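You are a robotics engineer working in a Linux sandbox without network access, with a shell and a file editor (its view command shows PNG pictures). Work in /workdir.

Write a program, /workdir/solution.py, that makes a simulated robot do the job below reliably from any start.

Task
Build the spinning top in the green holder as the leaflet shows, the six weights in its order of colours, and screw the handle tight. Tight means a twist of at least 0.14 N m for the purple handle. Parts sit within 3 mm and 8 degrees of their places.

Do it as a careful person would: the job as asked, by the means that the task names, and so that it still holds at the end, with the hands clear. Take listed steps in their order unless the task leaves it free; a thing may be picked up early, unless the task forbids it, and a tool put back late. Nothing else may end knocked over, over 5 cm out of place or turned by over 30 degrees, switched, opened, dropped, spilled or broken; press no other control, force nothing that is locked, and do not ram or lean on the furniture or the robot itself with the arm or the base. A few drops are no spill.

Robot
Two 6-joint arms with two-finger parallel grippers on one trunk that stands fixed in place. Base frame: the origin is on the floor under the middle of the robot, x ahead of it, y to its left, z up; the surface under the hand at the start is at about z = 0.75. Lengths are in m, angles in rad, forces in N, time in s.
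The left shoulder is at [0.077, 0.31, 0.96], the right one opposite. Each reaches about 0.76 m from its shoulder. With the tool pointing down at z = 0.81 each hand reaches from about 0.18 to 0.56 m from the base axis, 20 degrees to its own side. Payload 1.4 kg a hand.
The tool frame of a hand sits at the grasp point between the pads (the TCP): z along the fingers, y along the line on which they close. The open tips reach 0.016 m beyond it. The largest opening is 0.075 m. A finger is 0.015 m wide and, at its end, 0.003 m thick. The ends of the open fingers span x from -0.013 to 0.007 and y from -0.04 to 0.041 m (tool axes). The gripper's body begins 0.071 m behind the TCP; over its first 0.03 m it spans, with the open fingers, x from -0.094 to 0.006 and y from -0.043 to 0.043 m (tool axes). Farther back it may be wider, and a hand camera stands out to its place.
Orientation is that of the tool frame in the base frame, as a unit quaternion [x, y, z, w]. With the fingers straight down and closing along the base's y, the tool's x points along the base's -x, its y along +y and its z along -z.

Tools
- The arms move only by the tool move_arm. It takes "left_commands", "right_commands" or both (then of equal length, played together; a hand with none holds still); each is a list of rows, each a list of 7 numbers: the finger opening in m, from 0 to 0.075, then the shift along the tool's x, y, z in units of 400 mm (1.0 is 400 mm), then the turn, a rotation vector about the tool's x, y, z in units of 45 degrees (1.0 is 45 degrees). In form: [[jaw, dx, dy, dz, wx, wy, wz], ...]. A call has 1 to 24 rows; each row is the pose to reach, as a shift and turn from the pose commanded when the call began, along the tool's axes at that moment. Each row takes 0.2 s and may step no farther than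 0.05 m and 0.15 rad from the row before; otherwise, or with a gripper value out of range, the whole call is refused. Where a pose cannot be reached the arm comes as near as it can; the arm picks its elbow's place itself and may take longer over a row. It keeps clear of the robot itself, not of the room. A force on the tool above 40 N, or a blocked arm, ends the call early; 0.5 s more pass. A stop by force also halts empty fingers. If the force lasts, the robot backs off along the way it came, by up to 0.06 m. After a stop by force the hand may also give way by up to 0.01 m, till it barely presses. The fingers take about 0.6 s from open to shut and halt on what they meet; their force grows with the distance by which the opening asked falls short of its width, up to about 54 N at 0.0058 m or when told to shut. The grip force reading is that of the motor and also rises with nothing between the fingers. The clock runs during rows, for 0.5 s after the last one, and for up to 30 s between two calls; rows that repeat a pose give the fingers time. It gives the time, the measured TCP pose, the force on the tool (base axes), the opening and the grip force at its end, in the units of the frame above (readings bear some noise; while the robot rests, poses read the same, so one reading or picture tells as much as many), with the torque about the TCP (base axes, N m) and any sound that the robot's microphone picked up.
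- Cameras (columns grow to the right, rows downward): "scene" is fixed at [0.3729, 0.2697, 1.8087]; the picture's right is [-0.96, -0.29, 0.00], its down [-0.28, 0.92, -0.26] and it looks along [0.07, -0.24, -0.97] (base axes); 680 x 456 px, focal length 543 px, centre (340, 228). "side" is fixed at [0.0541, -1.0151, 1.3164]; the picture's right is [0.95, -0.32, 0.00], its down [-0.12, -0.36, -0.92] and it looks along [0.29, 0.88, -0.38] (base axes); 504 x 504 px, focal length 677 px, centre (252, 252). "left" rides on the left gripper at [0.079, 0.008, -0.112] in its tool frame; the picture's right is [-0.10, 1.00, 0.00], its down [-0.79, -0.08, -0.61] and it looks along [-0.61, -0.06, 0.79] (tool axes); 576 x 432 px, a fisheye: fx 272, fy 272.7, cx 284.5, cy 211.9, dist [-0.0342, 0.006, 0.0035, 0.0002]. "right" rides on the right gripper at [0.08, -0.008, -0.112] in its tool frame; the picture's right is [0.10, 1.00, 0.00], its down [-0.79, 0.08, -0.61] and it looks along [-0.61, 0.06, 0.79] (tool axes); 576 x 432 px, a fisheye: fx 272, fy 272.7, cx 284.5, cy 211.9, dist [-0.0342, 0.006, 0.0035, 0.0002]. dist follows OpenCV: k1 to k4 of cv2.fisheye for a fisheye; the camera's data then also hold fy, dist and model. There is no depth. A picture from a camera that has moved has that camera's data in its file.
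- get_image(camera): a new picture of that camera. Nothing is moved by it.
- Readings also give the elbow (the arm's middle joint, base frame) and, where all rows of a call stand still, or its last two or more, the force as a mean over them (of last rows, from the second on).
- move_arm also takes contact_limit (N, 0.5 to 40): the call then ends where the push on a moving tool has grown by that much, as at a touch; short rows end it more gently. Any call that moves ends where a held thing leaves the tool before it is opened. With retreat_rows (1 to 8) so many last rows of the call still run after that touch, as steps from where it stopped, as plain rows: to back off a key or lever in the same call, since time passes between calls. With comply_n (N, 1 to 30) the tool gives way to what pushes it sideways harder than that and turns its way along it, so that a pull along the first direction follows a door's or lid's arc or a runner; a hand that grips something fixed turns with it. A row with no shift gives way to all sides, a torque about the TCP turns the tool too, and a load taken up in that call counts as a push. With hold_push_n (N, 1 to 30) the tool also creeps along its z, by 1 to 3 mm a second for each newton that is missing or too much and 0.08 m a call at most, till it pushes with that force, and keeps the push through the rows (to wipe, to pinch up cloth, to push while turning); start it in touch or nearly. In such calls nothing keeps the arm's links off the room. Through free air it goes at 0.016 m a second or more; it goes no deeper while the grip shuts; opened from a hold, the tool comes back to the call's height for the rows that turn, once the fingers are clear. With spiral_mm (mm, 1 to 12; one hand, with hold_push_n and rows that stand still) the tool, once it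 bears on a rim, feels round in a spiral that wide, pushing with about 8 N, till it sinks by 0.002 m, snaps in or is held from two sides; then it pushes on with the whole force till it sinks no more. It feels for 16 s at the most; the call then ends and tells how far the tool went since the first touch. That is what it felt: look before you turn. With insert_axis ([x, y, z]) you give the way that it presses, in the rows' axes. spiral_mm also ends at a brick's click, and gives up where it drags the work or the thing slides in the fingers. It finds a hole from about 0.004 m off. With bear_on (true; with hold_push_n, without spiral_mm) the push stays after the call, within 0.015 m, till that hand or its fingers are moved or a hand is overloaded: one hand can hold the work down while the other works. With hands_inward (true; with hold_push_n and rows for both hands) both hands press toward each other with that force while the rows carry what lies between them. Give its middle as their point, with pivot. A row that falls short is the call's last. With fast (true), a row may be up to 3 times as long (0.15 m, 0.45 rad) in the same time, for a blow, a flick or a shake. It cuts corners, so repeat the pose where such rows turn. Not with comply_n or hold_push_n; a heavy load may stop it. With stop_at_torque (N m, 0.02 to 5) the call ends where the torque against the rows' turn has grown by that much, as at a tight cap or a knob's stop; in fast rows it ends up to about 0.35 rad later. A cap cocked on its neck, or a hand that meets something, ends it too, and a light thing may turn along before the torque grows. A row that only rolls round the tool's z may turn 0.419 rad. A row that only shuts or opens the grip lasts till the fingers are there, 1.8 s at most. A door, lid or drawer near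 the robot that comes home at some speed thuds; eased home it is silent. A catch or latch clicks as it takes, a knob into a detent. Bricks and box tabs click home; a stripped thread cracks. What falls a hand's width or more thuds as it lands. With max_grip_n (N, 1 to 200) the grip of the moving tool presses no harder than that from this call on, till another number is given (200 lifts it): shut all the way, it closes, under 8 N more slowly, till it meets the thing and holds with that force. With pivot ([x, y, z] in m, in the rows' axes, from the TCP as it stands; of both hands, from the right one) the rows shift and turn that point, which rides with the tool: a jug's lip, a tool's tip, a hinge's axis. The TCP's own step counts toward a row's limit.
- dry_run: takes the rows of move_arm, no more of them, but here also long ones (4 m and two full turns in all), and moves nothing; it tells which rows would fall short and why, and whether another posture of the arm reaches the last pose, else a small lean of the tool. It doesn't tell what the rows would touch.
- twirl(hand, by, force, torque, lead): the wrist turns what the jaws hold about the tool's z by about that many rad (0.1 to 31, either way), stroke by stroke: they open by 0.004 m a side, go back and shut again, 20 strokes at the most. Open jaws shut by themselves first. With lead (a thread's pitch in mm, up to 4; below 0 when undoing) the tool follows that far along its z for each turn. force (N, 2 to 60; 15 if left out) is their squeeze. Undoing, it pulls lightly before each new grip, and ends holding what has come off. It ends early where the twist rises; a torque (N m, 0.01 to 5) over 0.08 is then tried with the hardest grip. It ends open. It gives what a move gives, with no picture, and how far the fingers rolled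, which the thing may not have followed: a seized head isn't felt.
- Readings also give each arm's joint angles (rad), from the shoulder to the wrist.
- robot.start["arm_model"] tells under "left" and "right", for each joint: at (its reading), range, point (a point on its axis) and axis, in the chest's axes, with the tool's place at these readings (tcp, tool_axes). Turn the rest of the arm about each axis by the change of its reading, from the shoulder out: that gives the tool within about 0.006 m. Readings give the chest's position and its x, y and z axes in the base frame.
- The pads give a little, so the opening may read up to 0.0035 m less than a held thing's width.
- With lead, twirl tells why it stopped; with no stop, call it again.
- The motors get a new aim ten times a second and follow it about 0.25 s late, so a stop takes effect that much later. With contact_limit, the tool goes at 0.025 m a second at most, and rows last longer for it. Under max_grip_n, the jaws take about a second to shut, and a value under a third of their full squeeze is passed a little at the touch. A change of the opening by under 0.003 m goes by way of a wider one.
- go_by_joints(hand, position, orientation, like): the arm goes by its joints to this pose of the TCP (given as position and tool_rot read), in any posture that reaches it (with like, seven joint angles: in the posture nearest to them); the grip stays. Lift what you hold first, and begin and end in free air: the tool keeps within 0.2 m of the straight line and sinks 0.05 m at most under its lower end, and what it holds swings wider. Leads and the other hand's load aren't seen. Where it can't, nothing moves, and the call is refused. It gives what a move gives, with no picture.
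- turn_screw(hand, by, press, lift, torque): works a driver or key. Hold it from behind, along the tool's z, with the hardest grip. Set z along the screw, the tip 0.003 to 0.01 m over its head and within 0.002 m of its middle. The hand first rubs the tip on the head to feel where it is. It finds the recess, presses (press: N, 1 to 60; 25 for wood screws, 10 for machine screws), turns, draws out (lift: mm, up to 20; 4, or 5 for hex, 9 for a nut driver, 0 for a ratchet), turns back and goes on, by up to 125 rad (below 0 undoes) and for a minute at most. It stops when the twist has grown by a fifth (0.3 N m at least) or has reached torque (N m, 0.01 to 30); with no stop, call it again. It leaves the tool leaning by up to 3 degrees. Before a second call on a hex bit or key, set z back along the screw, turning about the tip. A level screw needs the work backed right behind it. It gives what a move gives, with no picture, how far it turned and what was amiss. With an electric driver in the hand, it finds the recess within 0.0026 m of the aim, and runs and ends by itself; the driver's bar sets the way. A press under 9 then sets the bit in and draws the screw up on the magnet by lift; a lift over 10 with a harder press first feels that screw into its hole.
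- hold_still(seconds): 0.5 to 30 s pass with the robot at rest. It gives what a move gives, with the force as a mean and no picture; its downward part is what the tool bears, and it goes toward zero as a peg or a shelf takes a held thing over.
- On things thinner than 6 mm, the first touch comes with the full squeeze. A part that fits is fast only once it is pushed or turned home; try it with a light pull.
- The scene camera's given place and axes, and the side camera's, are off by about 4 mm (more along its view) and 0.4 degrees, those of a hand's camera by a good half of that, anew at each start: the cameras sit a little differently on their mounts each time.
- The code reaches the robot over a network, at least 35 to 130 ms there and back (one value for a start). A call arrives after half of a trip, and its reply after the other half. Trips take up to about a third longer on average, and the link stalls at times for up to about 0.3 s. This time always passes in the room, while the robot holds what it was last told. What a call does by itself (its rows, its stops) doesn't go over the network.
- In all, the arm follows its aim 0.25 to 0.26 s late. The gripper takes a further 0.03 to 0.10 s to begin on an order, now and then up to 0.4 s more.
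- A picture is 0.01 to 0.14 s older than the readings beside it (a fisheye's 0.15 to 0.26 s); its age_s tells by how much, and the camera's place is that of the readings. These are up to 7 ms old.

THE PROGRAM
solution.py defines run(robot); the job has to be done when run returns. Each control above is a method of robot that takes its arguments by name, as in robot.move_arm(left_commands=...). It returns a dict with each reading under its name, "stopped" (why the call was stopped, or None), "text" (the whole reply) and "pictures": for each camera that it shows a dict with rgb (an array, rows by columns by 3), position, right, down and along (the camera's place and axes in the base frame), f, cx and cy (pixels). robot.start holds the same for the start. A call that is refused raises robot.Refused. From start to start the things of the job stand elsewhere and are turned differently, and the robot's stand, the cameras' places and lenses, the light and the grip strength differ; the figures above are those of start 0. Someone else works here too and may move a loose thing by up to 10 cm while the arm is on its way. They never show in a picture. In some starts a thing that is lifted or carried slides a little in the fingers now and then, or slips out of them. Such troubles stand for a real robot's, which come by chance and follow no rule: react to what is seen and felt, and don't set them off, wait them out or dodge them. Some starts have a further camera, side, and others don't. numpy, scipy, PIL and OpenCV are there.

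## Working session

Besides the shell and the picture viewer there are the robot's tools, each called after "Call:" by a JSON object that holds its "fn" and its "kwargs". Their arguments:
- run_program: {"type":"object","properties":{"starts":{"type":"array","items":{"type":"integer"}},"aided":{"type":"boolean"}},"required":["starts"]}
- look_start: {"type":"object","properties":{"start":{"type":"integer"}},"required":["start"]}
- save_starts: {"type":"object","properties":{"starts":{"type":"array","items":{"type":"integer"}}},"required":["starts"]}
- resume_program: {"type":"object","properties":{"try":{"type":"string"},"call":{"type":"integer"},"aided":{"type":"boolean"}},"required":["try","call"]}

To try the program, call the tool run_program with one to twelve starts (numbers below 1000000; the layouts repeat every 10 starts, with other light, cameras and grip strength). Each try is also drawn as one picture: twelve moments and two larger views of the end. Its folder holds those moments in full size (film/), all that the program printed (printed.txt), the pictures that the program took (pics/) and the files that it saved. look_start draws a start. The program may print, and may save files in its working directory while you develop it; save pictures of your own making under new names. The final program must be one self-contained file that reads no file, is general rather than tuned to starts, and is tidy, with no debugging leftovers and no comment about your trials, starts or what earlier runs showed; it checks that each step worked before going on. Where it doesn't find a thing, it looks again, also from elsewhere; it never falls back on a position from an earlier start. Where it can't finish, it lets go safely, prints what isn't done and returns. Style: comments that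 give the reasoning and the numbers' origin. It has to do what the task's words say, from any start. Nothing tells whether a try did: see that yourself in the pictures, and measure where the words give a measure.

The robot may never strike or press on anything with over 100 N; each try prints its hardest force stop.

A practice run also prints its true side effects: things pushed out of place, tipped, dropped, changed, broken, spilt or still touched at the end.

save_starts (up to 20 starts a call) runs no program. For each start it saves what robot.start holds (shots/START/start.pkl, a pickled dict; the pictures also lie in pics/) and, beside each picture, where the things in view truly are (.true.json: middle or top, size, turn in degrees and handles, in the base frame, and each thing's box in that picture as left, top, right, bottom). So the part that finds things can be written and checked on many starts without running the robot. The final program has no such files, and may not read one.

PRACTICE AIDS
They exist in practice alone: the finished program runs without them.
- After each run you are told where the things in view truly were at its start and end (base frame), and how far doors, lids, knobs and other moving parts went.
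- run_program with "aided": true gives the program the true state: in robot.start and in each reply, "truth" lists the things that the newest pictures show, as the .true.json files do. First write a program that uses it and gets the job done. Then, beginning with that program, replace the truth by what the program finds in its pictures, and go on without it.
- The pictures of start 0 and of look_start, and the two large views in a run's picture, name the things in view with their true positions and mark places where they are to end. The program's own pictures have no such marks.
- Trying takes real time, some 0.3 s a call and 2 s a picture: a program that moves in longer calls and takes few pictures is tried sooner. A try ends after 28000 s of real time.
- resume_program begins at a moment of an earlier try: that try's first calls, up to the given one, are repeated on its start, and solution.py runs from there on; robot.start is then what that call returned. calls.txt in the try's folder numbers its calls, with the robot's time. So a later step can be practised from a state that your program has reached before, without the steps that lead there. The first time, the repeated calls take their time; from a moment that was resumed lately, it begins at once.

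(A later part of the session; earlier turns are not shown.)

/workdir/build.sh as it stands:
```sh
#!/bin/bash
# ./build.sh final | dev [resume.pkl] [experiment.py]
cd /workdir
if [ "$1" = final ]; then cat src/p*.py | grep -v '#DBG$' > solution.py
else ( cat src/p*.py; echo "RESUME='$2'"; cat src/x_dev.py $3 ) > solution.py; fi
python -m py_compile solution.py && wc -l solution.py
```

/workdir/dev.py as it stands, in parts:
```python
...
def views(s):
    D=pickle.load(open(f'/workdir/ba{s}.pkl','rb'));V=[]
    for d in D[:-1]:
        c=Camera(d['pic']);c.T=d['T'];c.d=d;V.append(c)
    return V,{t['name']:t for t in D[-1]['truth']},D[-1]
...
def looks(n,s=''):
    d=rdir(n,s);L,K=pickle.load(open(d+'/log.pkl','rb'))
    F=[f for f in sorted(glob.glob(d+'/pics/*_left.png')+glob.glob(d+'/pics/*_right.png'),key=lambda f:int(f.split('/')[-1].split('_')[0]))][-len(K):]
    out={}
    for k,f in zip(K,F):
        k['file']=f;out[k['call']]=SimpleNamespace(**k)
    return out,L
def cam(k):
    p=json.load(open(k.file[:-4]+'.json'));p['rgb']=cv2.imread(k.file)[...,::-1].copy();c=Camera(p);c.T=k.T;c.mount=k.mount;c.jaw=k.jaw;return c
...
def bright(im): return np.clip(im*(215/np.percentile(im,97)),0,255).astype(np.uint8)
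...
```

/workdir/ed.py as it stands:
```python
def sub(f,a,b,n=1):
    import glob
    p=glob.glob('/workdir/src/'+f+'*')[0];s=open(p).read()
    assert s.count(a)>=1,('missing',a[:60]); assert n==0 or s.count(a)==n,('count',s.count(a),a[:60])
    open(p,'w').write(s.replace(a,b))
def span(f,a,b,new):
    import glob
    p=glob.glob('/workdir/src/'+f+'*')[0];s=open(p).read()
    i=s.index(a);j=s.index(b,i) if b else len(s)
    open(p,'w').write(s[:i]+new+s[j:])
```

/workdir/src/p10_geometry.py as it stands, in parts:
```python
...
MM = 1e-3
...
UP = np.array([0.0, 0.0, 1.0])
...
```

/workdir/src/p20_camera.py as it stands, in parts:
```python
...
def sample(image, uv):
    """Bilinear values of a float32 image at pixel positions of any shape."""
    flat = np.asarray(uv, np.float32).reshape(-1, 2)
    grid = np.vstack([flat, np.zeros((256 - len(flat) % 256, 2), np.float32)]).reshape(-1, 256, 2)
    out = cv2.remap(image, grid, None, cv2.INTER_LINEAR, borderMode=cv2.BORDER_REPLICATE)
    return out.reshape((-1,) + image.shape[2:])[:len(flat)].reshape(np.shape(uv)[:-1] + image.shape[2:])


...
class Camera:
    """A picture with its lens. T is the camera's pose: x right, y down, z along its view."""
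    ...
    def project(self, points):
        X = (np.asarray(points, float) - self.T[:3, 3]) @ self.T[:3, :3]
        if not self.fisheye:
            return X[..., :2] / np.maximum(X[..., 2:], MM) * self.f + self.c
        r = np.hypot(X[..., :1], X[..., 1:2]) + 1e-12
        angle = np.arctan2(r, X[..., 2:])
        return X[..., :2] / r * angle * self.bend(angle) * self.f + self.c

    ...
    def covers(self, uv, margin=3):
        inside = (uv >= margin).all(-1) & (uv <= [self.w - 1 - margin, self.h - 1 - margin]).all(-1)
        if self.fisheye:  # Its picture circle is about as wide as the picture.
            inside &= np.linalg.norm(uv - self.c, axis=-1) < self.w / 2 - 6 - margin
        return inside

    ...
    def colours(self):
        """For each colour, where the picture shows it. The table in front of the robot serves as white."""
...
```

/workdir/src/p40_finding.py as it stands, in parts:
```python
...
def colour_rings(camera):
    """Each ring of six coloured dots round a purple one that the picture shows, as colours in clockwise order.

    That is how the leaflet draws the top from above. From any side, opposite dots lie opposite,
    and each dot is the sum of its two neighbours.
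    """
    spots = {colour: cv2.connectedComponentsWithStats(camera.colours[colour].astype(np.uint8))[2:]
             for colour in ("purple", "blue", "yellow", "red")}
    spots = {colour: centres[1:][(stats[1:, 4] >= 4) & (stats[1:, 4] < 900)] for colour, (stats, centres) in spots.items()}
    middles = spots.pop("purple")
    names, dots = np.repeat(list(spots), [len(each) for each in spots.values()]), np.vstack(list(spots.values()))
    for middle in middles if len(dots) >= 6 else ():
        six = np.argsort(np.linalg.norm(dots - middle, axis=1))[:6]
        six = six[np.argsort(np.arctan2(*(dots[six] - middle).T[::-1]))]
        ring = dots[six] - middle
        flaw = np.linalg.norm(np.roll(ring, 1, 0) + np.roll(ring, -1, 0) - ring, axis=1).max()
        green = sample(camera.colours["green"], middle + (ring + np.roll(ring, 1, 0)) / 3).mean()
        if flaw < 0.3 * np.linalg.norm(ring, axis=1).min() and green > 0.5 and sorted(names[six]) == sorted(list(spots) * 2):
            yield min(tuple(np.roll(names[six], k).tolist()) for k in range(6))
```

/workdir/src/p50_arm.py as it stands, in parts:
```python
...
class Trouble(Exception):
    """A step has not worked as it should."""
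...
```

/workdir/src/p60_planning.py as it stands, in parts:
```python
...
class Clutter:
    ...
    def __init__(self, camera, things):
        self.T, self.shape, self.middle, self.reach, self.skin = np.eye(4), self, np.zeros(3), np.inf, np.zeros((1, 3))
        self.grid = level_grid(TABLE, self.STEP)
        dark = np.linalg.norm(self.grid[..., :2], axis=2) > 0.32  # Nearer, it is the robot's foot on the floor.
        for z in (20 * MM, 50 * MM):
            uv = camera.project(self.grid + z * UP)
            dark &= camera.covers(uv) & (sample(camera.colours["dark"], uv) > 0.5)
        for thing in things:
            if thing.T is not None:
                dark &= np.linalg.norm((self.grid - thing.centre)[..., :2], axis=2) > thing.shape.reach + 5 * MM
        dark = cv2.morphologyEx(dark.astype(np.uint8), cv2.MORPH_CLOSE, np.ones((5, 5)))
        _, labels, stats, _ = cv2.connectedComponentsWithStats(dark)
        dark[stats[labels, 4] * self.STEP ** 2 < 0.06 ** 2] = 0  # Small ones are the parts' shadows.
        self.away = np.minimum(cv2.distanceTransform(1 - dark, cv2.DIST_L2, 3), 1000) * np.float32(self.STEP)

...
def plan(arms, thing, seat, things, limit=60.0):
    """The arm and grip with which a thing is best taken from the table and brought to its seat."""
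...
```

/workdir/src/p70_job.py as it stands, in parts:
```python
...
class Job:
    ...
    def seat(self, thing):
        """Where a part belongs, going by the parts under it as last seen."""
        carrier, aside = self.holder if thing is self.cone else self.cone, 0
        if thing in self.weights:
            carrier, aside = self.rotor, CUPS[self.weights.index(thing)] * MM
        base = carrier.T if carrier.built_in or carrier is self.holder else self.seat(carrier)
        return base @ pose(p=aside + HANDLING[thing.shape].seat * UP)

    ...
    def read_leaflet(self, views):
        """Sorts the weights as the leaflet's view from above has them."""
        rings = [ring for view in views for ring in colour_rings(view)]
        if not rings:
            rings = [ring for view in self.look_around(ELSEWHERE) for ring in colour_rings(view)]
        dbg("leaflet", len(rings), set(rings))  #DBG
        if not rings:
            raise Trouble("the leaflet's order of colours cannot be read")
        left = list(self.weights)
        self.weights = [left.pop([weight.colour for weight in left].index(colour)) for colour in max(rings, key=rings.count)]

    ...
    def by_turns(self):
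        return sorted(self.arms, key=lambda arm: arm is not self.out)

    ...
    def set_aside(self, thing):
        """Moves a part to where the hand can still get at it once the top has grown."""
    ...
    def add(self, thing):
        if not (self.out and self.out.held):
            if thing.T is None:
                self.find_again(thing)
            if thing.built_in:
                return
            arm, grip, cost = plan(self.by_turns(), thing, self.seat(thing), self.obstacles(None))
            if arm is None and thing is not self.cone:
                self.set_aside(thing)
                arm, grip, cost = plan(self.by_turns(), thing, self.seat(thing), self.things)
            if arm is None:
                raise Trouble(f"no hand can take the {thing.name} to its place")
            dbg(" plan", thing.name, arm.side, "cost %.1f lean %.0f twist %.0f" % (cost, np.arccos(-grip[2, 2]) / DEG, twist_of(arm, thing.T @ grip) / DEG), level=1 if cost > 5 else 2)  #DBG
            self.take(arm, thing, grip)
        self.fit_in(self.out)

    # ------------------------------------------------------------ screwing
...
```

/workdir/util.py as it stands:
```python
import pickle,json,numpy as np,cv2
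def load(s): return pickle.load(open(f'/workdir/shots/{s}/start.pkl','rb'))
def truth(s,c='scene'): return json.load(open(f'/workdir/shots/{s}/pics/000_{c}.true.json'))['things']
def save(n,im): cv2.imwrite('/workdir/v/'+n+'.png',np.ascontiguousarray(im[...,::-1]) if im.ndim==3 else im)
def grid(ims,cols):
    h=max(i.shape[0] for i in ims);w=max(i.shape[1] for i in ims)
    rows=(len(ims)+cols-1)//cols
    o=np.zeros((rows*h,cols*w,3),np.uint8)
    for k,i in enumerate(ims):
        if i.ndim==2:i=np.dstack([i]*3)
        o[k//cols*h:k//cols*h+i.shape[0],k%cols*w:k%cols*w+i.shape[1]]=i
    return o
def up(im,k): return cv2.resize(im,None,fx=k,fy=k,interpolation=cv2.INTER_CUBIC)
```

```bash
cd /workdir && sed -n 140,192p src/p20_camera.py; cat src/x_dev.py dev.py d_plan.py
```

```text
                & ((np.ptp(colour, axis=2) / (colour.max(2) + 1)).max(1) < 0.45)
                & (colour.mean((1, 2)) > 0.33 * np.percentile(rgb[::8, ::8].mean(2), 90)))
        u, v = u[keep], v[keep]
        return np.c_[u + summit(spot[v, u - 1], spot[v, u], spot[v, u + 1]),
                     v + summit(spot[v - 1, u], spot[v, u], spot[v + 1, u])]


def summit(before, at, after):
    """Where the parabola through three samples peaks, counted from the middle one."""
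    return (before - after) / (2 * np.minimum(before + after - 2 * at, -1e-9))


class Shot:
    """One picture in the survey: which specks it shows, and where the readings say it was taken."""

    PLAY = 0.1 * DEG  # What a joint is off from pose to pose beyond the modelled flaws.

    def __init__(self, camera, chain=None, q=None, read=None, loaded=False):
        self.camera, self.chain, self.q, self.read = camera, chain, q, read
        self.given = camera.T.copy()
        self.play = self.PLAY * (8 if loaded else 1)  # A hand that touches something bends unread.
        self.ids, self.uv = np.zeros(0, int), np.zeros((0, 2))

    def expected(self):
        """The camera's expected pose, its slope by the arm's flaws, and the covariance left over."""
        if self.chain is None:  # A fixed camera: about 4 mm, more along its view, and 0.4 degrees.
            spread = np.diag(np.r_[[4 * MM] * 3, [0.4 * DEG] * 3] ** 2)
            spread[:3, :3] += np.outer(self.given[:3, 2], self.given[:3, 2]) * (10 * MM) ** 2
            return self.given, np.zeros((6, 0)), spread
        T, slope = self.chain.true_pose(self.q, self.read, inv(self.read) @ self.given)
        joints = slope[:, :6] * self.play * np.array([1.1, 0.6, 0.6, 0.8, 0.8, 1.1])
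        return T, slope, joints @ joints.T + np.diag(np.r_[[0.15 * MM] * 3, [0.02 * DEG] * 3] ** 2)


class Survey:
    """Finds the cameras' true poses and the arms' flaws from the specks on the table.

    The readings are some degrees off, far more than the parts' play allows. So the specks' places,
    all pictures' poses and both arms' flaws are fitted together (a bundle adjustment).
    """

    def __init__(self, chains):
        self.chains, self.shots = chains, []
        self.places, self.sightings = np.zeros((0, 3)), np.zeros(0, int)
        self.head = 22 * len(chains)
        self.adjust()

    def columns(self, shot, ids):
        flaws = [] if shot.chain is None else 22 * self.chains.index(shot.chain) + np.arange(22)
        return np.r_[flaws, (self.head + 2 * ids[:, None] + np.arange(2)).ravel()].astype(int)

    def add(self, shot):
        """Sets the true pose of the shot's camera; returns how many known specks it shows."""


# ================================================================ dev shim
import pickle, sys, types, traceback, time
np.set_printoptions(precision=1, suppress=True, linewidth=220)
DEV = SimpleNamespace(calls=0, truth=[], log=[], looks=[], t=0, job=None, out=open('full.txt', 'w'))
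def mmdeg(x): return np.r_[x[:3] / MM, x[3:] / DEG]
def dbg(*a, level=1):
    text = ' '.join('[' + ' '.join('%.1f' % v for v in x.ravel()) + ']' if isinstance(x, np.ndarray) else str(x) for x in a)
    DEV.out.write('%d%s%s\n' % (DEV.calls, ' ' if level <= 1 else '~', text)); DEV.out.flush()
    if level <= 0: print(text)
def versus(thing):
    if thing.T is None: return 'none'
    tr = [t for t in DEV.truth if t['name'] == thing.name]
    p = apply(thing.T, thing.shape.middle)
    if not tr: return 'at(%.0f %.0f %.0f)t%.1f' % (*(p / MM), tilt_of(thing.T) / DEG)
    t = min(tr, key=lambda t: np.linalg.norm(p - t['centre']))
    return 'err(%.1f %.1f %.1f)z%.0f t%.1f/%d' % (*((p - t['centre']) / MM), t['centre'][2] / MM, tilt_of(thing.T) / DEG, t['tilt'])
def handle_truth():
    d = {t['name']: t for t in DEV.truth}
    return (d['purple handle']['centre'][2], d['purple handle']['yaw'] - d['orange cone']['yaw']) if 'purple handle' in d and 'orange cone' in d else ''
class Proxy:
    def __init__(s, robot): s.r = robot; s.start = robot.start; s.Refused = robot.Refused
    def __getattr__(s, name):
        def call(**kw):
            r = getattr(s.r, name)(**kw); DEV.calls += 1; DEV.t = r.get('t', DEV.t)
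            if name == 'get_image' and 'truth' in r: DEV.truth = r['truth']
            DEV.log.append((DEV.calls, name, {k: v for k, v in kw.items() if not k.endswith('commands')}, {k: v for k, v in r.items() if k != 'pictures'}))
            odd = [x for x in r.get('text', '').split('\n') if name != 'get_image' and x and not x.startswith(('left_', 'right_', 'chest', 't:', 'left joints', 'right joints', 'truth'))]
            if odd: dbg('  !', name, str(odd)[:400])
            return r
        return call
SHAPES = {k: v for k, v in globals().items() if isinstance(v, Shape)}
_m = sys.modules['sol'] = types.ModuleType('sol')
for _k, _v in list(globals().items()):
    if isinstance(_v, type) and _v.__module__ == Shape.__module__ and _v is not Shape: _v.__module__ = 'sol'; setattr(_m, _k, _v)
class Pick(pickle.Pickler):
    def persistent_id(s, o):
        if isinstance(o, Shape): return [k for k, v in SHAPES.items() if v is o][0]
        if isinstance(o, Proxy): return 'robot'
        if isinstance(o, np.ndarray) and o.ndim >= 2 and o.shape[0] > 400 and o.shape[1] > 400 and o.shape[0] != o.shape[1]: return 'none'
def checkpoint(job, name):
    dbg('CHECKPOINT', name, 't=%.0f cpu=%.0f' % (DEV.t, time.process_time()), level=2)
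    with open('cp%d.pkl' % DEV.calls, 'wb') as f: Pick(f).dump(job)
_look = Arm.look
def look(self, survey, loaded=False):
    c = _look(self, survey, loaded)
    DEV.looks.append(dict(call=DEV.calls, side=self.side, T=c.T.copy(), mount=c.mount, jaw=c.jaw, tool=self.tool, hold=self.hold, held=None if self.held is None else DEV.job.things.index(self.held),
                          things=[(t.name, None if t.T is None else t.T.copy(), t.built_in) for t in DEV.job.things], truth=DEV.truth, q=self.q, read=self.read, known=c.known))
    return c
Arm.look = look
def run(robot):
    robot = Proxy(robot)
    if RESUME:
        class Un(pickle.Unpickler):
            def persistent_load(s, k): return robot if k == 'robot' else SHAPES.get(k)
        job = Un(open(RESUME, 'rb')).load(); DEV.calls = int(RESUME.split('cp')[-1][:-4])
    else:
        job = Job(robot)
    DEV.job = job
    try:
        experiment(job) if 'experiment' in globals() else job.build()
    except Exception:
        dbg(traceback.format_exc()[-900:], level=0)
    finally:
        pickle.dump((DEV.log, DEV.looks), open('log.pkl', 'wb'))
        dbg('calls', DEV.calls, 't', DEV.t, 'cpu %.0f' % time.process_time(), 'tight', job.tight, level=0)
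import os
os.environ.setdefault('OPENBLAS_NUM_THREADS','1')
from util import *
import glob,time,sys
for _f in sorted(glob.glob('/workdir/src/p*.py')): exec(compile(open(_f).read(),_f,'exec'))
np.set_printoptions(precision=4,suppress=True,linewidth=200)
def log(n,s='*'): return pickle.load(open(sorted(glob.glob(f'/workdir/runs/{n:03d}_start{s}/log.pkl'))[0],'rb'))
def circ(c,r,z,n=40,yaw=0):
    a=np.linspace(0,2*np.pi,n+1)+yaw;return np.c_[c[0]+r*np.cos(a),c[1]+r*np.sin(a),np.full(n+1,z)]
def poly(im,uv,k,col=(255,0,255)): cv2.polylines(im,[np.round(((uv+.5)*k-.5)*16).astype(np.int32)],False,col,1,cv2.LINE_AA,4)
def rect(v,x0,x1,y0,y1,res,z=0.75):
    X,Y=np.meshgrid(np.arange(x1,x0,-res),np.arange(y1,y0,-res),indexing='ij')
    uv=v.project(np.dstack([X,Y,X*0+z])).astype(np.float32)
    return cv2.remap(v.rgb,uv[...,0],uv[...,1],cv2.INTER_CUBIC)
def rd(r,side): return np.array(r[side+'_joint angles'])[Chain.USED],pose(Rotation.from_quat(r[side+'_tool_rot']).as_matrix(),r[side+'_position'])
def views(s):
    D=pickle.load(open(f'/workdir/ba{s}.pkl','rb'));V=[]
    for d in D[:-1]:
        c=Camera(d['pic']);c.T=d['T'];c.d=d;V.append(c)
    return V,{t['name']:t for t in D[-1]['truth']},D[-1]
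def zoom(c,p,half,n=300,ret=False):
    p=np.array(p);z=unit(p-c.T[:3,3]);x=unit(np.cross(z,UP));y=np.cross(z,x)
    a=np.linspace(-half,half,n);X,Y=np.meshgrid(a,a)
    uv=c.project(p+X[...,None]*x+Y[...,None]*y).astype(np.float32)
    im=cv2.remap(c.rgb,uv[...,0],uv[...,1],cv2.INTER_CUBIC)
    def f(P):
        d=P-c.T[:3,3];k=np.linalg.norm(p-c.T[:3,3])/(d@z)
        return (np.stack([d@x*k,d@y*k],-1)+half)/(2*half)*(n-1)
    return (im,f) if ret else im
def mk(): return [Thing('holder',HOLDER,'green'),Thing('green rotor',ROTOR,'green'),Thing('orange cone',CONE,'orange'),Thing('purple handle',HANDLE,'purple')]+[Thing(c+' weight',WEIGHT,c) for c in ('red','yellow','blue')*2]+[Thing('white ring',RING,'pale'),Thing('clear cover',COVER,'pale')]
def dbg(*a,level=1):
    if level<=1: print(*[np.round(x,1) if isinstance(x,np.ndarray) else x for x in a])
SH={'cone':CONE,'ring':RING,'rotor':ROTOR,'weight':WEIGHT,'cover':COVER,'handle':HANDLE}
def tpose(t):
    sh=SH[t['name'].split()[-1]];R=rotv([0,0,t['yaw']*DEG])@rotv([t['tilt']*DEG,0,0]);return pose(R,np.array(t['centre'])-R@sh.middle)
def rdir(n,s=''): return sorted(glob.glob(f'/workdir/runs/{n:03d}_start{s}*'))[0]
def looks(n,s=''):
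    d=rdir(n,s);L,K=pickle.load(open(d+'/log.pkl','rb'))
    F=[f for f in sorted(glob.glob(d+'/pics/*_left.png')+glob.glob(d+'/pics/*_right.png'),key=lambda f:int(f.split('/')[-1].split('_')[0]))][-len(K):]
    out={}
    for k,f in zip(K,F):
        k['file']=f;out[k['call']]=SimpleNamespace(**k)
    return out,L
def cam(k):
    p=json.load(open(k.file[:-4]+'.json'));p['rgb']=cv2.imread(k.file)[...,::-1].copy();c=Camera(p);c.T=k.T;c.mount=k.mount;c.jaw=k.jaw;return c
def thingsof(k):
    o=[]
    for i,(n,T,b) in enumerate(k.things):
        w=n.split();t=Thing(n,dict(SH,holder=HOLDER)[w[1]],'pale' if w[0] in('white','clear') else w[0]);t.T=k.tool@k.hold if i==k.held else T;t.built_in=b;o.append(t)
    return o
def bright(im): return np.clip(im*(215/np.percentile(im,97)),0,255).astype(np.uint8)
def overlay(c,th,p,half,n=400,only=None):
    im,f=zoom(c,p,half,n,True);im=bright(im)
    for t in (th if only is None else only):
        if t.T is None or np.linalg.norm(t.centre-p)>half*3:continue
        P=outline(t.shape,t.T,c,[x for x in th if x is not t])[0]
        for u in f(P):cv2.circle(im,(int(u[0]*16),int(u[1]*16)),8,(255,0,255),-1,cv2.LINE_AA,4)
    return im
from dev import *
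from types import SimpleNamespace as NS
for s in range(10):
    st=load(s);rb=NS(start=st);arms=[Arm(rb,'left'),Arm(rb,'right')]
    TT={}
    for c in ('scene','side','left','right'):
        for k in (s,s+10,s+20):
            for t in truth(k,c):
                if t['name'].split()[-1] in SH and not t['name'].startswith('brown') and abs(t['centre'][1])<.45:TT[(t['name'],round(t['centre'][0],3),round(t['centre'][1],3))]=t
    th=[]
    for t in TT.values():
        x=Thing(t['name'],SH[t['name'].split()[-1]],'x');x.T=tpose(t);th.append(x)
    h=Thing('holder',HOLDER,'green');h.T,q=find(h,[Camera(st['pictures']['scene'])],[x for x in th if x.shape is ROTOR]);th.append(h)
    o=[];t0=time.time()
    import dev;dev.dbg=lambda *a,level=1:o.append('%s %s%s'%(a[1].split()[-1][:3],a[2][0].upper(),a[3].replace('cost ',' ').replace('lean ','').replace('twist ','')))
    cone=h.T@pose(p=[0,0,.004]);k=0
    for sh in (CONE,RING,ROTOR,WEIGHT,COVER,HANDLE):
        for x in [x for x in th if x.shape is sh]:
            seat=cone if sh is CONE else cone@pose(p=HANDLING[sh].seat*UP)
            if sh is WEIGHT: seat=seat@pose(p=CUPS[k%6]*MM+.099*UP);k+=1
            try: plan(arms,x,seat,th)
            except Trouble as e:o.append('FAIL '+x.name)
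            x.T=seat
    print(s,len(th),np.round(h.T[:2,3],3),'%.1fs'%(time.time()-t0),' | '.join(o))
```

```bash
cd /workdir && cat util.py d_leaf.py; ls runs; ls runs/012_start1/pics | head -30
```

```text
import pickle,json,numpy as np,cv2
def load(s): return pickle.load(open(f'/workdir/shots/{s}/start.pkl','rb'))
def truth(s,c='scene'): return json.load(open(f'/workdir/shots/{s}/pics/000_{c}.true.json'))['things']
def save(n,im): cv2.imwrite('/workdir/v/'+n+'.png',np.ascontiguousarray(im[...,::-1]) if im.ndim==3 else im)
def grid(ims,cols):
    h=max(i.shape[0] for i in ims);w=max(i.shape[1] for i in ims)
    rows=(len(ims)+cols-1)//cols
    o=np.zeros((rows*h,cols*w,3),np.uint8)
    for k,i in enumerate(ims):
        if i.ndim==2:i=np.dstack([i]*3)
        o[k//cols*h:k//cols*h+i.shape[0],k%cols*w:k%cols*w+i.shape[1]]=i
    return o
def up(im,k): return cv2.resize(im,None,fx=k,fy=k,interpolation=cv2.INTER_CUBIC)
from dev import *
V,T,st=views(0)
# leaflet position approx
sc=[c for c in V if not c.fisheye][0]
side=Camera(st['pictures']['side'])
ims=[up(side.rgb[100:320,370:504],4),up(sc.rgb[50:350,0:220],3)]
save('a',grid(ims,2))
002_start9
003_start0
004_start0
004_start3
004_start7
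004_start9
006_start0
007_start7
008_start7
009_start7
010_start7
011_start7
012_start1
012_start7
013_start1
014_start1
015_start7
016_start7
017_start7
000_left.json
000_left.png
000_right.json
000_right.png
000_scene.json
000_scene.png
000_side.json
000_side.png
005_left.json
005_left.png
008_left.json
008_left.png
012_left.json
012_left.png
015_left.json
015_left.png
019_left.json
019_left.png
023_left.json
023_left.png
028_right.json
028_right.png
032_right.json
032_right.png
036_right.json
036_right.png
039_right.json
039_right.png
043_right.json
043_right.png
```

View /workdir/start0/pics/000_scene.png

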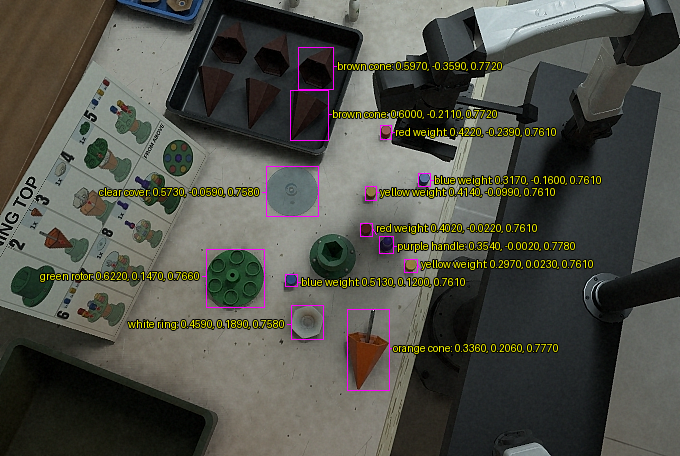

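```bash
cd /workdir && cat > d_leaf.py <<'E'
from dev import *
K,L=looks(12,1)
ims=[]
for c in list(K)[:12]:
    ims.append(cv2.resize(bright(cam(K[c]).rgb),None,fx=.7,fy=.7,interpolation=cv2.INTER_AREA))
save('a',grid(ims,4))
ims=[]
for s in range(10):
    c=Camera(load(s+10)['pictures']['scene']);ims.append(cv2.resize(bright(c.rgb),None,fx=.6,fy=.6,interpolation=cv2.INTER_AREA))
save('b',grid(ims,4))
E
python d_leaf.py
```

```text
(no output)
```

View /workdir/v/a.png

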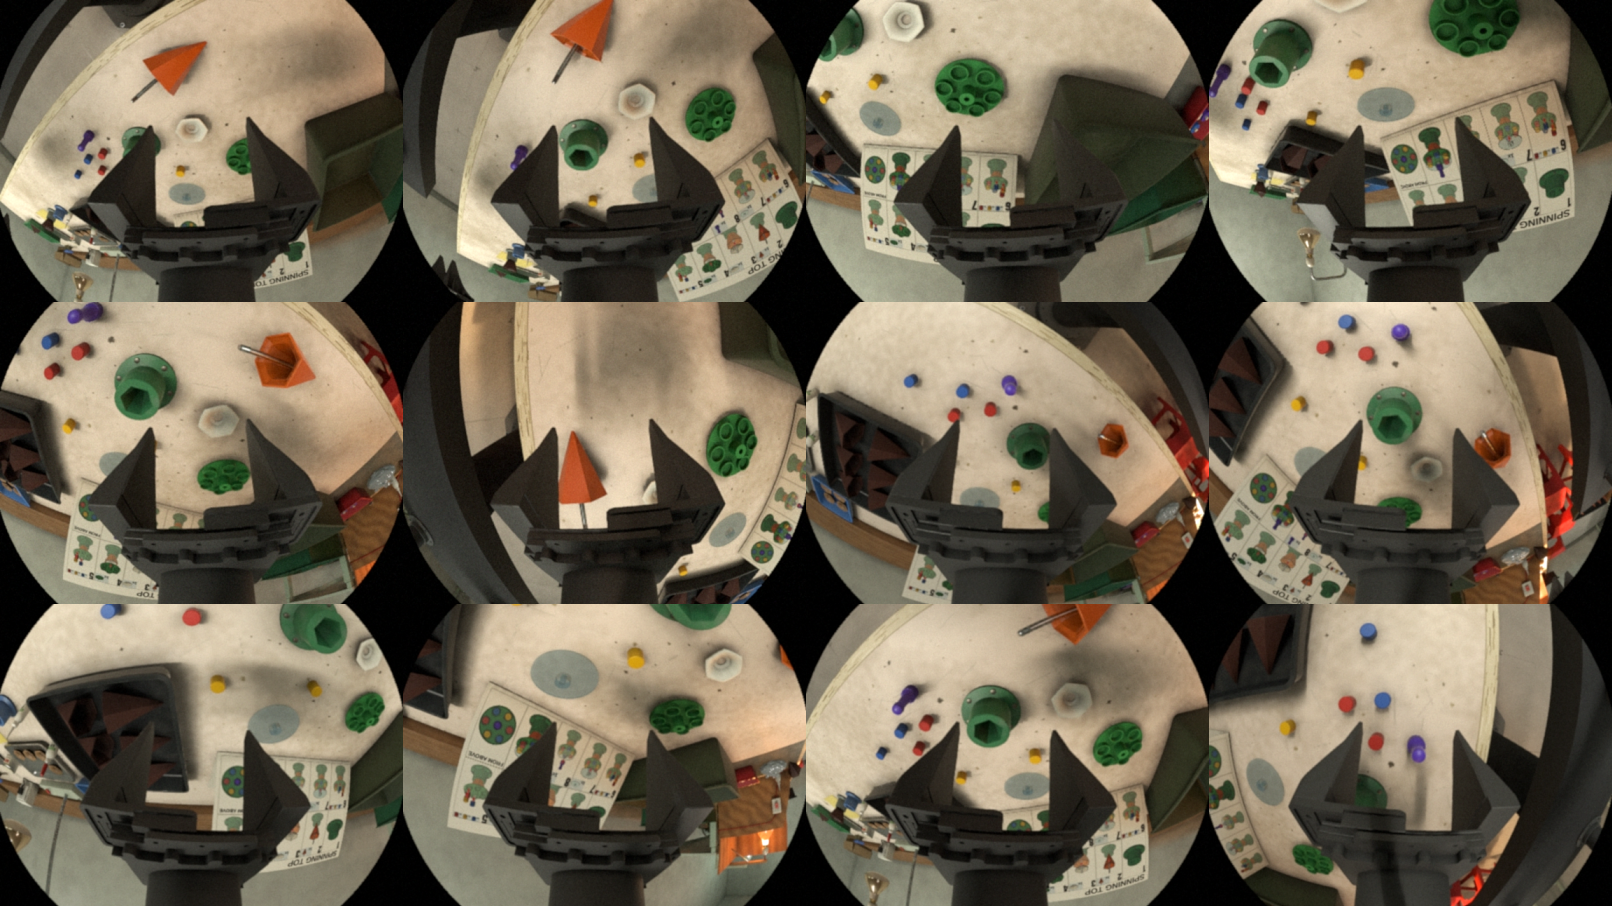

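View /workdir/v/b.png

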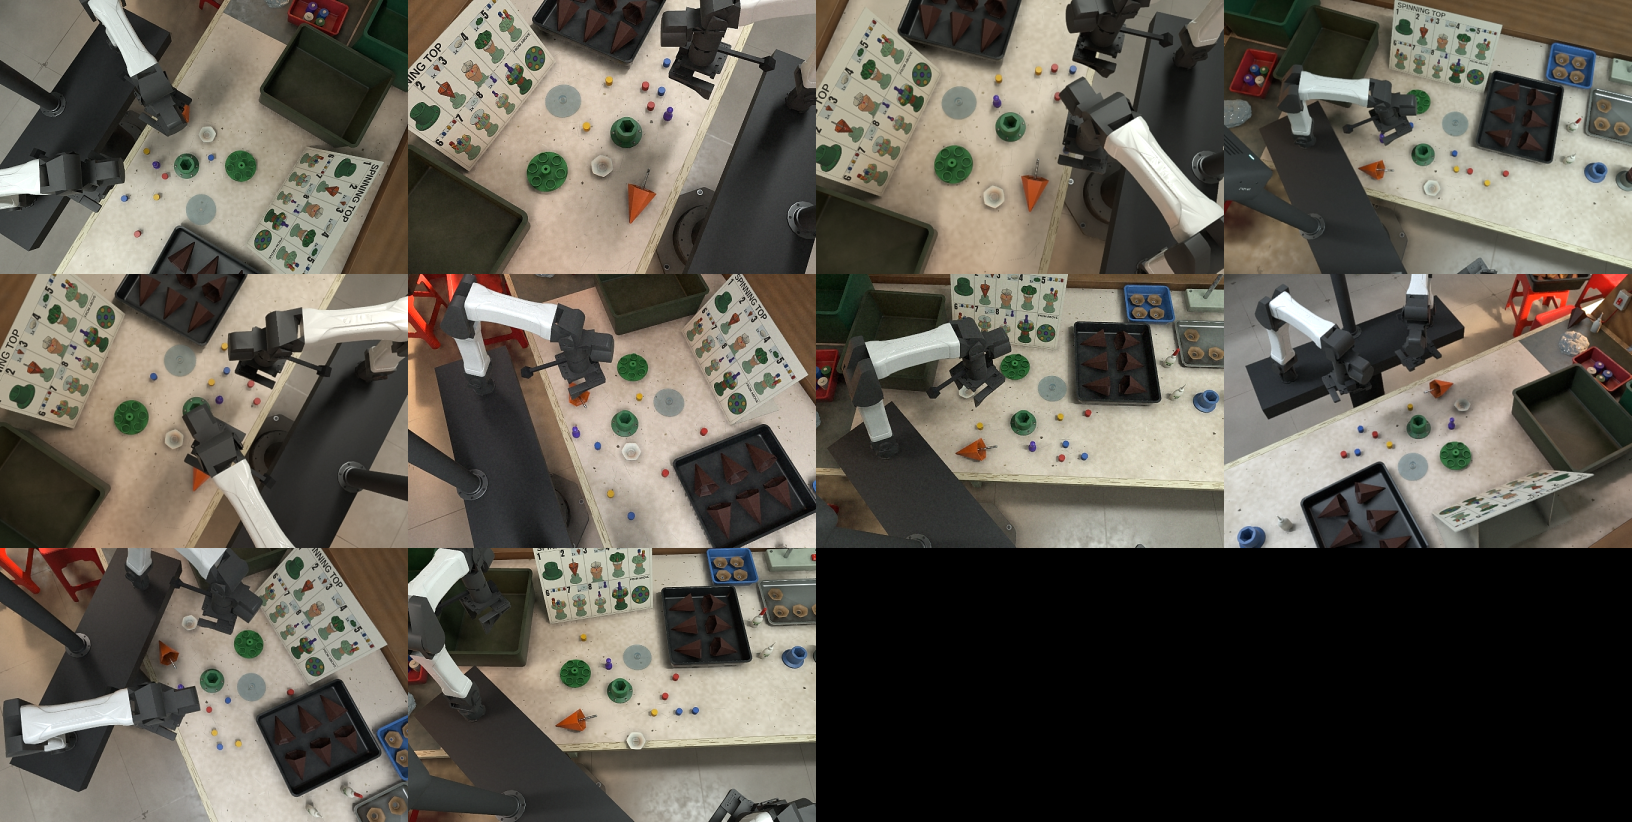

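```bash
cd /workdir && cat > d_leaf.py <<'E'
from dev import *
K,L=looks(12,1)
ks=list(K)
ims=[]
for i,(u,v) in ((9,(135,168)),(3,(272,200)),(2,(100,240)),(8,(182,252))):
    c=cam(K[ks[i]])
    r=c.rgb[v-40:v+40,u-40:u+40]
    m=np.zeros_like(r)
    for n,col in dict(red=(255,0,0),yellow=(255,255,0),green=(0,160,0),blue=(0,100,255),purple=(200,0,255),orange=(255,128,0)).items():
        m[c.colours[n][v-40:v+40,u-40:u+40]>0]=col
    ims+= [cv2.resize(bright(r),None,fx=5,fy=5,interpolation=0),cv2.resize(m,None,fx=5,fy=5,interpolation=0)]
    print(list(colour_rings(c)))
save('a',grid(ims,4))
E
python d_leaf.py
```

```text
[]
[]
[]
[]
```

View /workdir/v/a.png

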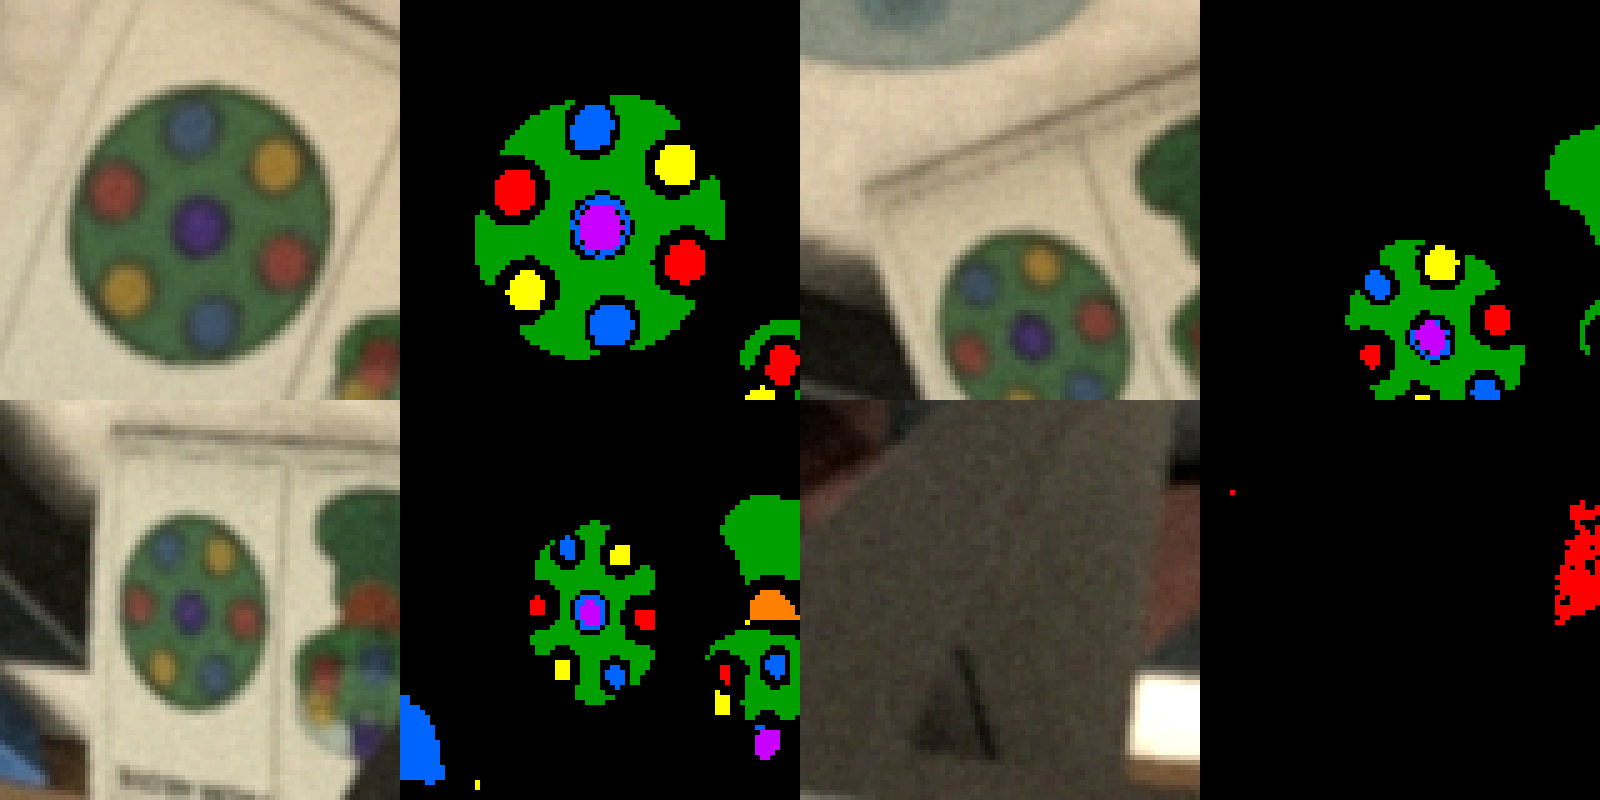

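```bash
cd /workdir && python - <<'E'
from ed import *
span('p40','    spots = {colour: cv2.connectedComponentsWithStats(camera','    spots = {colour: centres','''    masks = {colour: camera.colours[colour].astype(np.uint8) for colour in ("purple", "blue", "yellow", "red")}
    masks["blue"] *= 1 - cv2.dilate(masks["purple"], np.ones((5, 5)))  # Purple blurs into green by way of blue.
    spots = {colour: cv2.connectedComponentsWithStats(mask)[2:] for colour, mask in masks.items()}
''')
E
cat > d_leaf.py <<'E'
from dev import *
from collections import Counter
for r,s in((12,1),(12,7)):
    K,L=looks(r,s)
    print(Counter(x for c in list(K)[:12] for x in colour_rings(cam(K[c]))))
for s in (0,3,7,9):
    V,T,st=views(s);print(Counter(x for c in V for x in colour_rings(c)))
print([(s,[ ''.join(y[0] for y in x) for c in load(s)['pictures'].values() for x in colour_rings(Camera(c))]) for s in range(40)])
E
python d_leaf.py
```

```text
Counter({('blue', 'yellow', 'red', 'blue', 'yellow', 'red'): 5})
Counter({('blue', 'yellow', 'red', 'blue', 'yellow', 'red'): 3})
Counter({('blue', 'yellow', 'red', 'blue', 'yellow', 'red'): 29})
Counter({('blue', 'yellow', 'red', 'blue', 'yellow', 'red'): 24})
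Counter({('blue', 'yellow', 'red', 'blue', 'yellow', 'red'): 30})
Counter({('blue', 'yellow', 'red', 'blue', 'yellow', 'red'): 20})
[(0, ['byrbyr', 'byrbyr']), (1, ['byrbyr', 'byrbyr']), (2, ['byrbyr', 'byrbyr']), (3, ['byrbyr', 'byrbyr']), (4, ['byrbyr', 'byrbyr']), (5, ['byrbyr', 'byrbyr']), (6, ['byrbyr', 'byrbyr']), (7, ['byrbyr']), (8, ['byrbyr', 'byrbyr']), (9, ['byrbyr']), (10, ['byrbyr', 'byrbyr']), (11, ['byrbyr', 'byrbyr']), (12, ['byrbyr']), (13, ['byrbyr', 'byrbyr']), (14, ['byrbyr']), (15, ['byrbyr']), (16, ['byrbyr', 'byrbyr']), (17, ['byrbyr', 'byrbyr']), (18, ['byrbyr', 'byrbyr']), (19, ['byrbyr', 'byrbyr']), (20, ['byrbyr', 'byrbyr']), (21, ['byrbyr', 'byrbyr']), (22, ['byrbyr', 'byrbyr', 'byrbyr']), (23, ['byrbyr', 'byrbyr']), (24, ['byrbyr', 'byrbyr']), (25, ['byrbyr', 'byrbyr']), (26, ['byrbyr', 'byrbyr']), (27, ['byrbyr', 'byrbyr']), (28, ['byrbyr']), (29, ['byrbyr']), (30, ['byrbyr', 'byrbyr']), (31, ['byrbyr', 'byrbyr']), (32, ['byrbyr']), (33, ['byrbyr', 'byrbyr']), (34, ['byrbyr', 'byrbyr']), (35, ['byrbyr', 'byrbyr']), (36, ['byrbyr', 'byrbyr']), (37, ['byrbyr', 'byrbyr']), (38, ['byrbyr', 'byrbyr']), (39, ['byrbyr', 'byrbyr'])]
```

```bash
cd /workdir && python - <<'E'
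from ed import *
span('p60','        dark = np.linalg.norm(self.grid[..., :2], axis=2) > 0.32','        self.away =','''        dark = True
        for z in (20 * MM, 50 * MM):
            uv = camera.project(self.grid + z * UP)
            dark &= camera.covers(uv) & (sample(camera.colours["dark"], uv) > 0.5)
        for thing in things:
            if thing.T is not None:
                dark &= np.linalg.norm((self.grid - thing.centre)[..., :2], axis=2) > thing.shape.reach + 5 * MM
        dark = cv2.morphologyEx(dark.astype(np.uint8), cv2.MORPH_CLOSE, np.ones((5, 5)))
        _, labels, stats, _ = cv2.connectedComponentsWithStats(dark)
        dark[stats[labels, 4] * self.STEP ** 2 < 0.06 ** 2] = 0  # Small ones are the parts' shadows.
        dark[np.isin(labels, labels[np.linalg.norm(self.grid[..., :2], axis=2) < 0.27])] = 0  # The robot's own stand.
        dark = cv2.dilate(dark, np.ones((3, 3)))  # The rims shine.
''')
sub('p70','''        rings = [ring for view in views for ring in colour_rings(view)]
''','''        views = views + [Camera(picture) for picture in self.robot.start["pictures"].values()]
        rings = [ring for view in views for ring in colour_rings(view)]
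''')
span('p70','            if arm is None and thing is not self.cone:','            if arm is None:\n                raise Trouble(f"no hand','''            if arm is None:
                arm, grip, cost = plan(self.by_turns(), thing, self.seat(thing), self.things)
            if arm is None and thing is not self.cone:
                self.set_aside(thing)
                arm, grip, cost = plan(self.by_turns(), thing, self.seat(thing), self.things)
''')
E
./build.sh dev
```

```text
1778 solution.py
```

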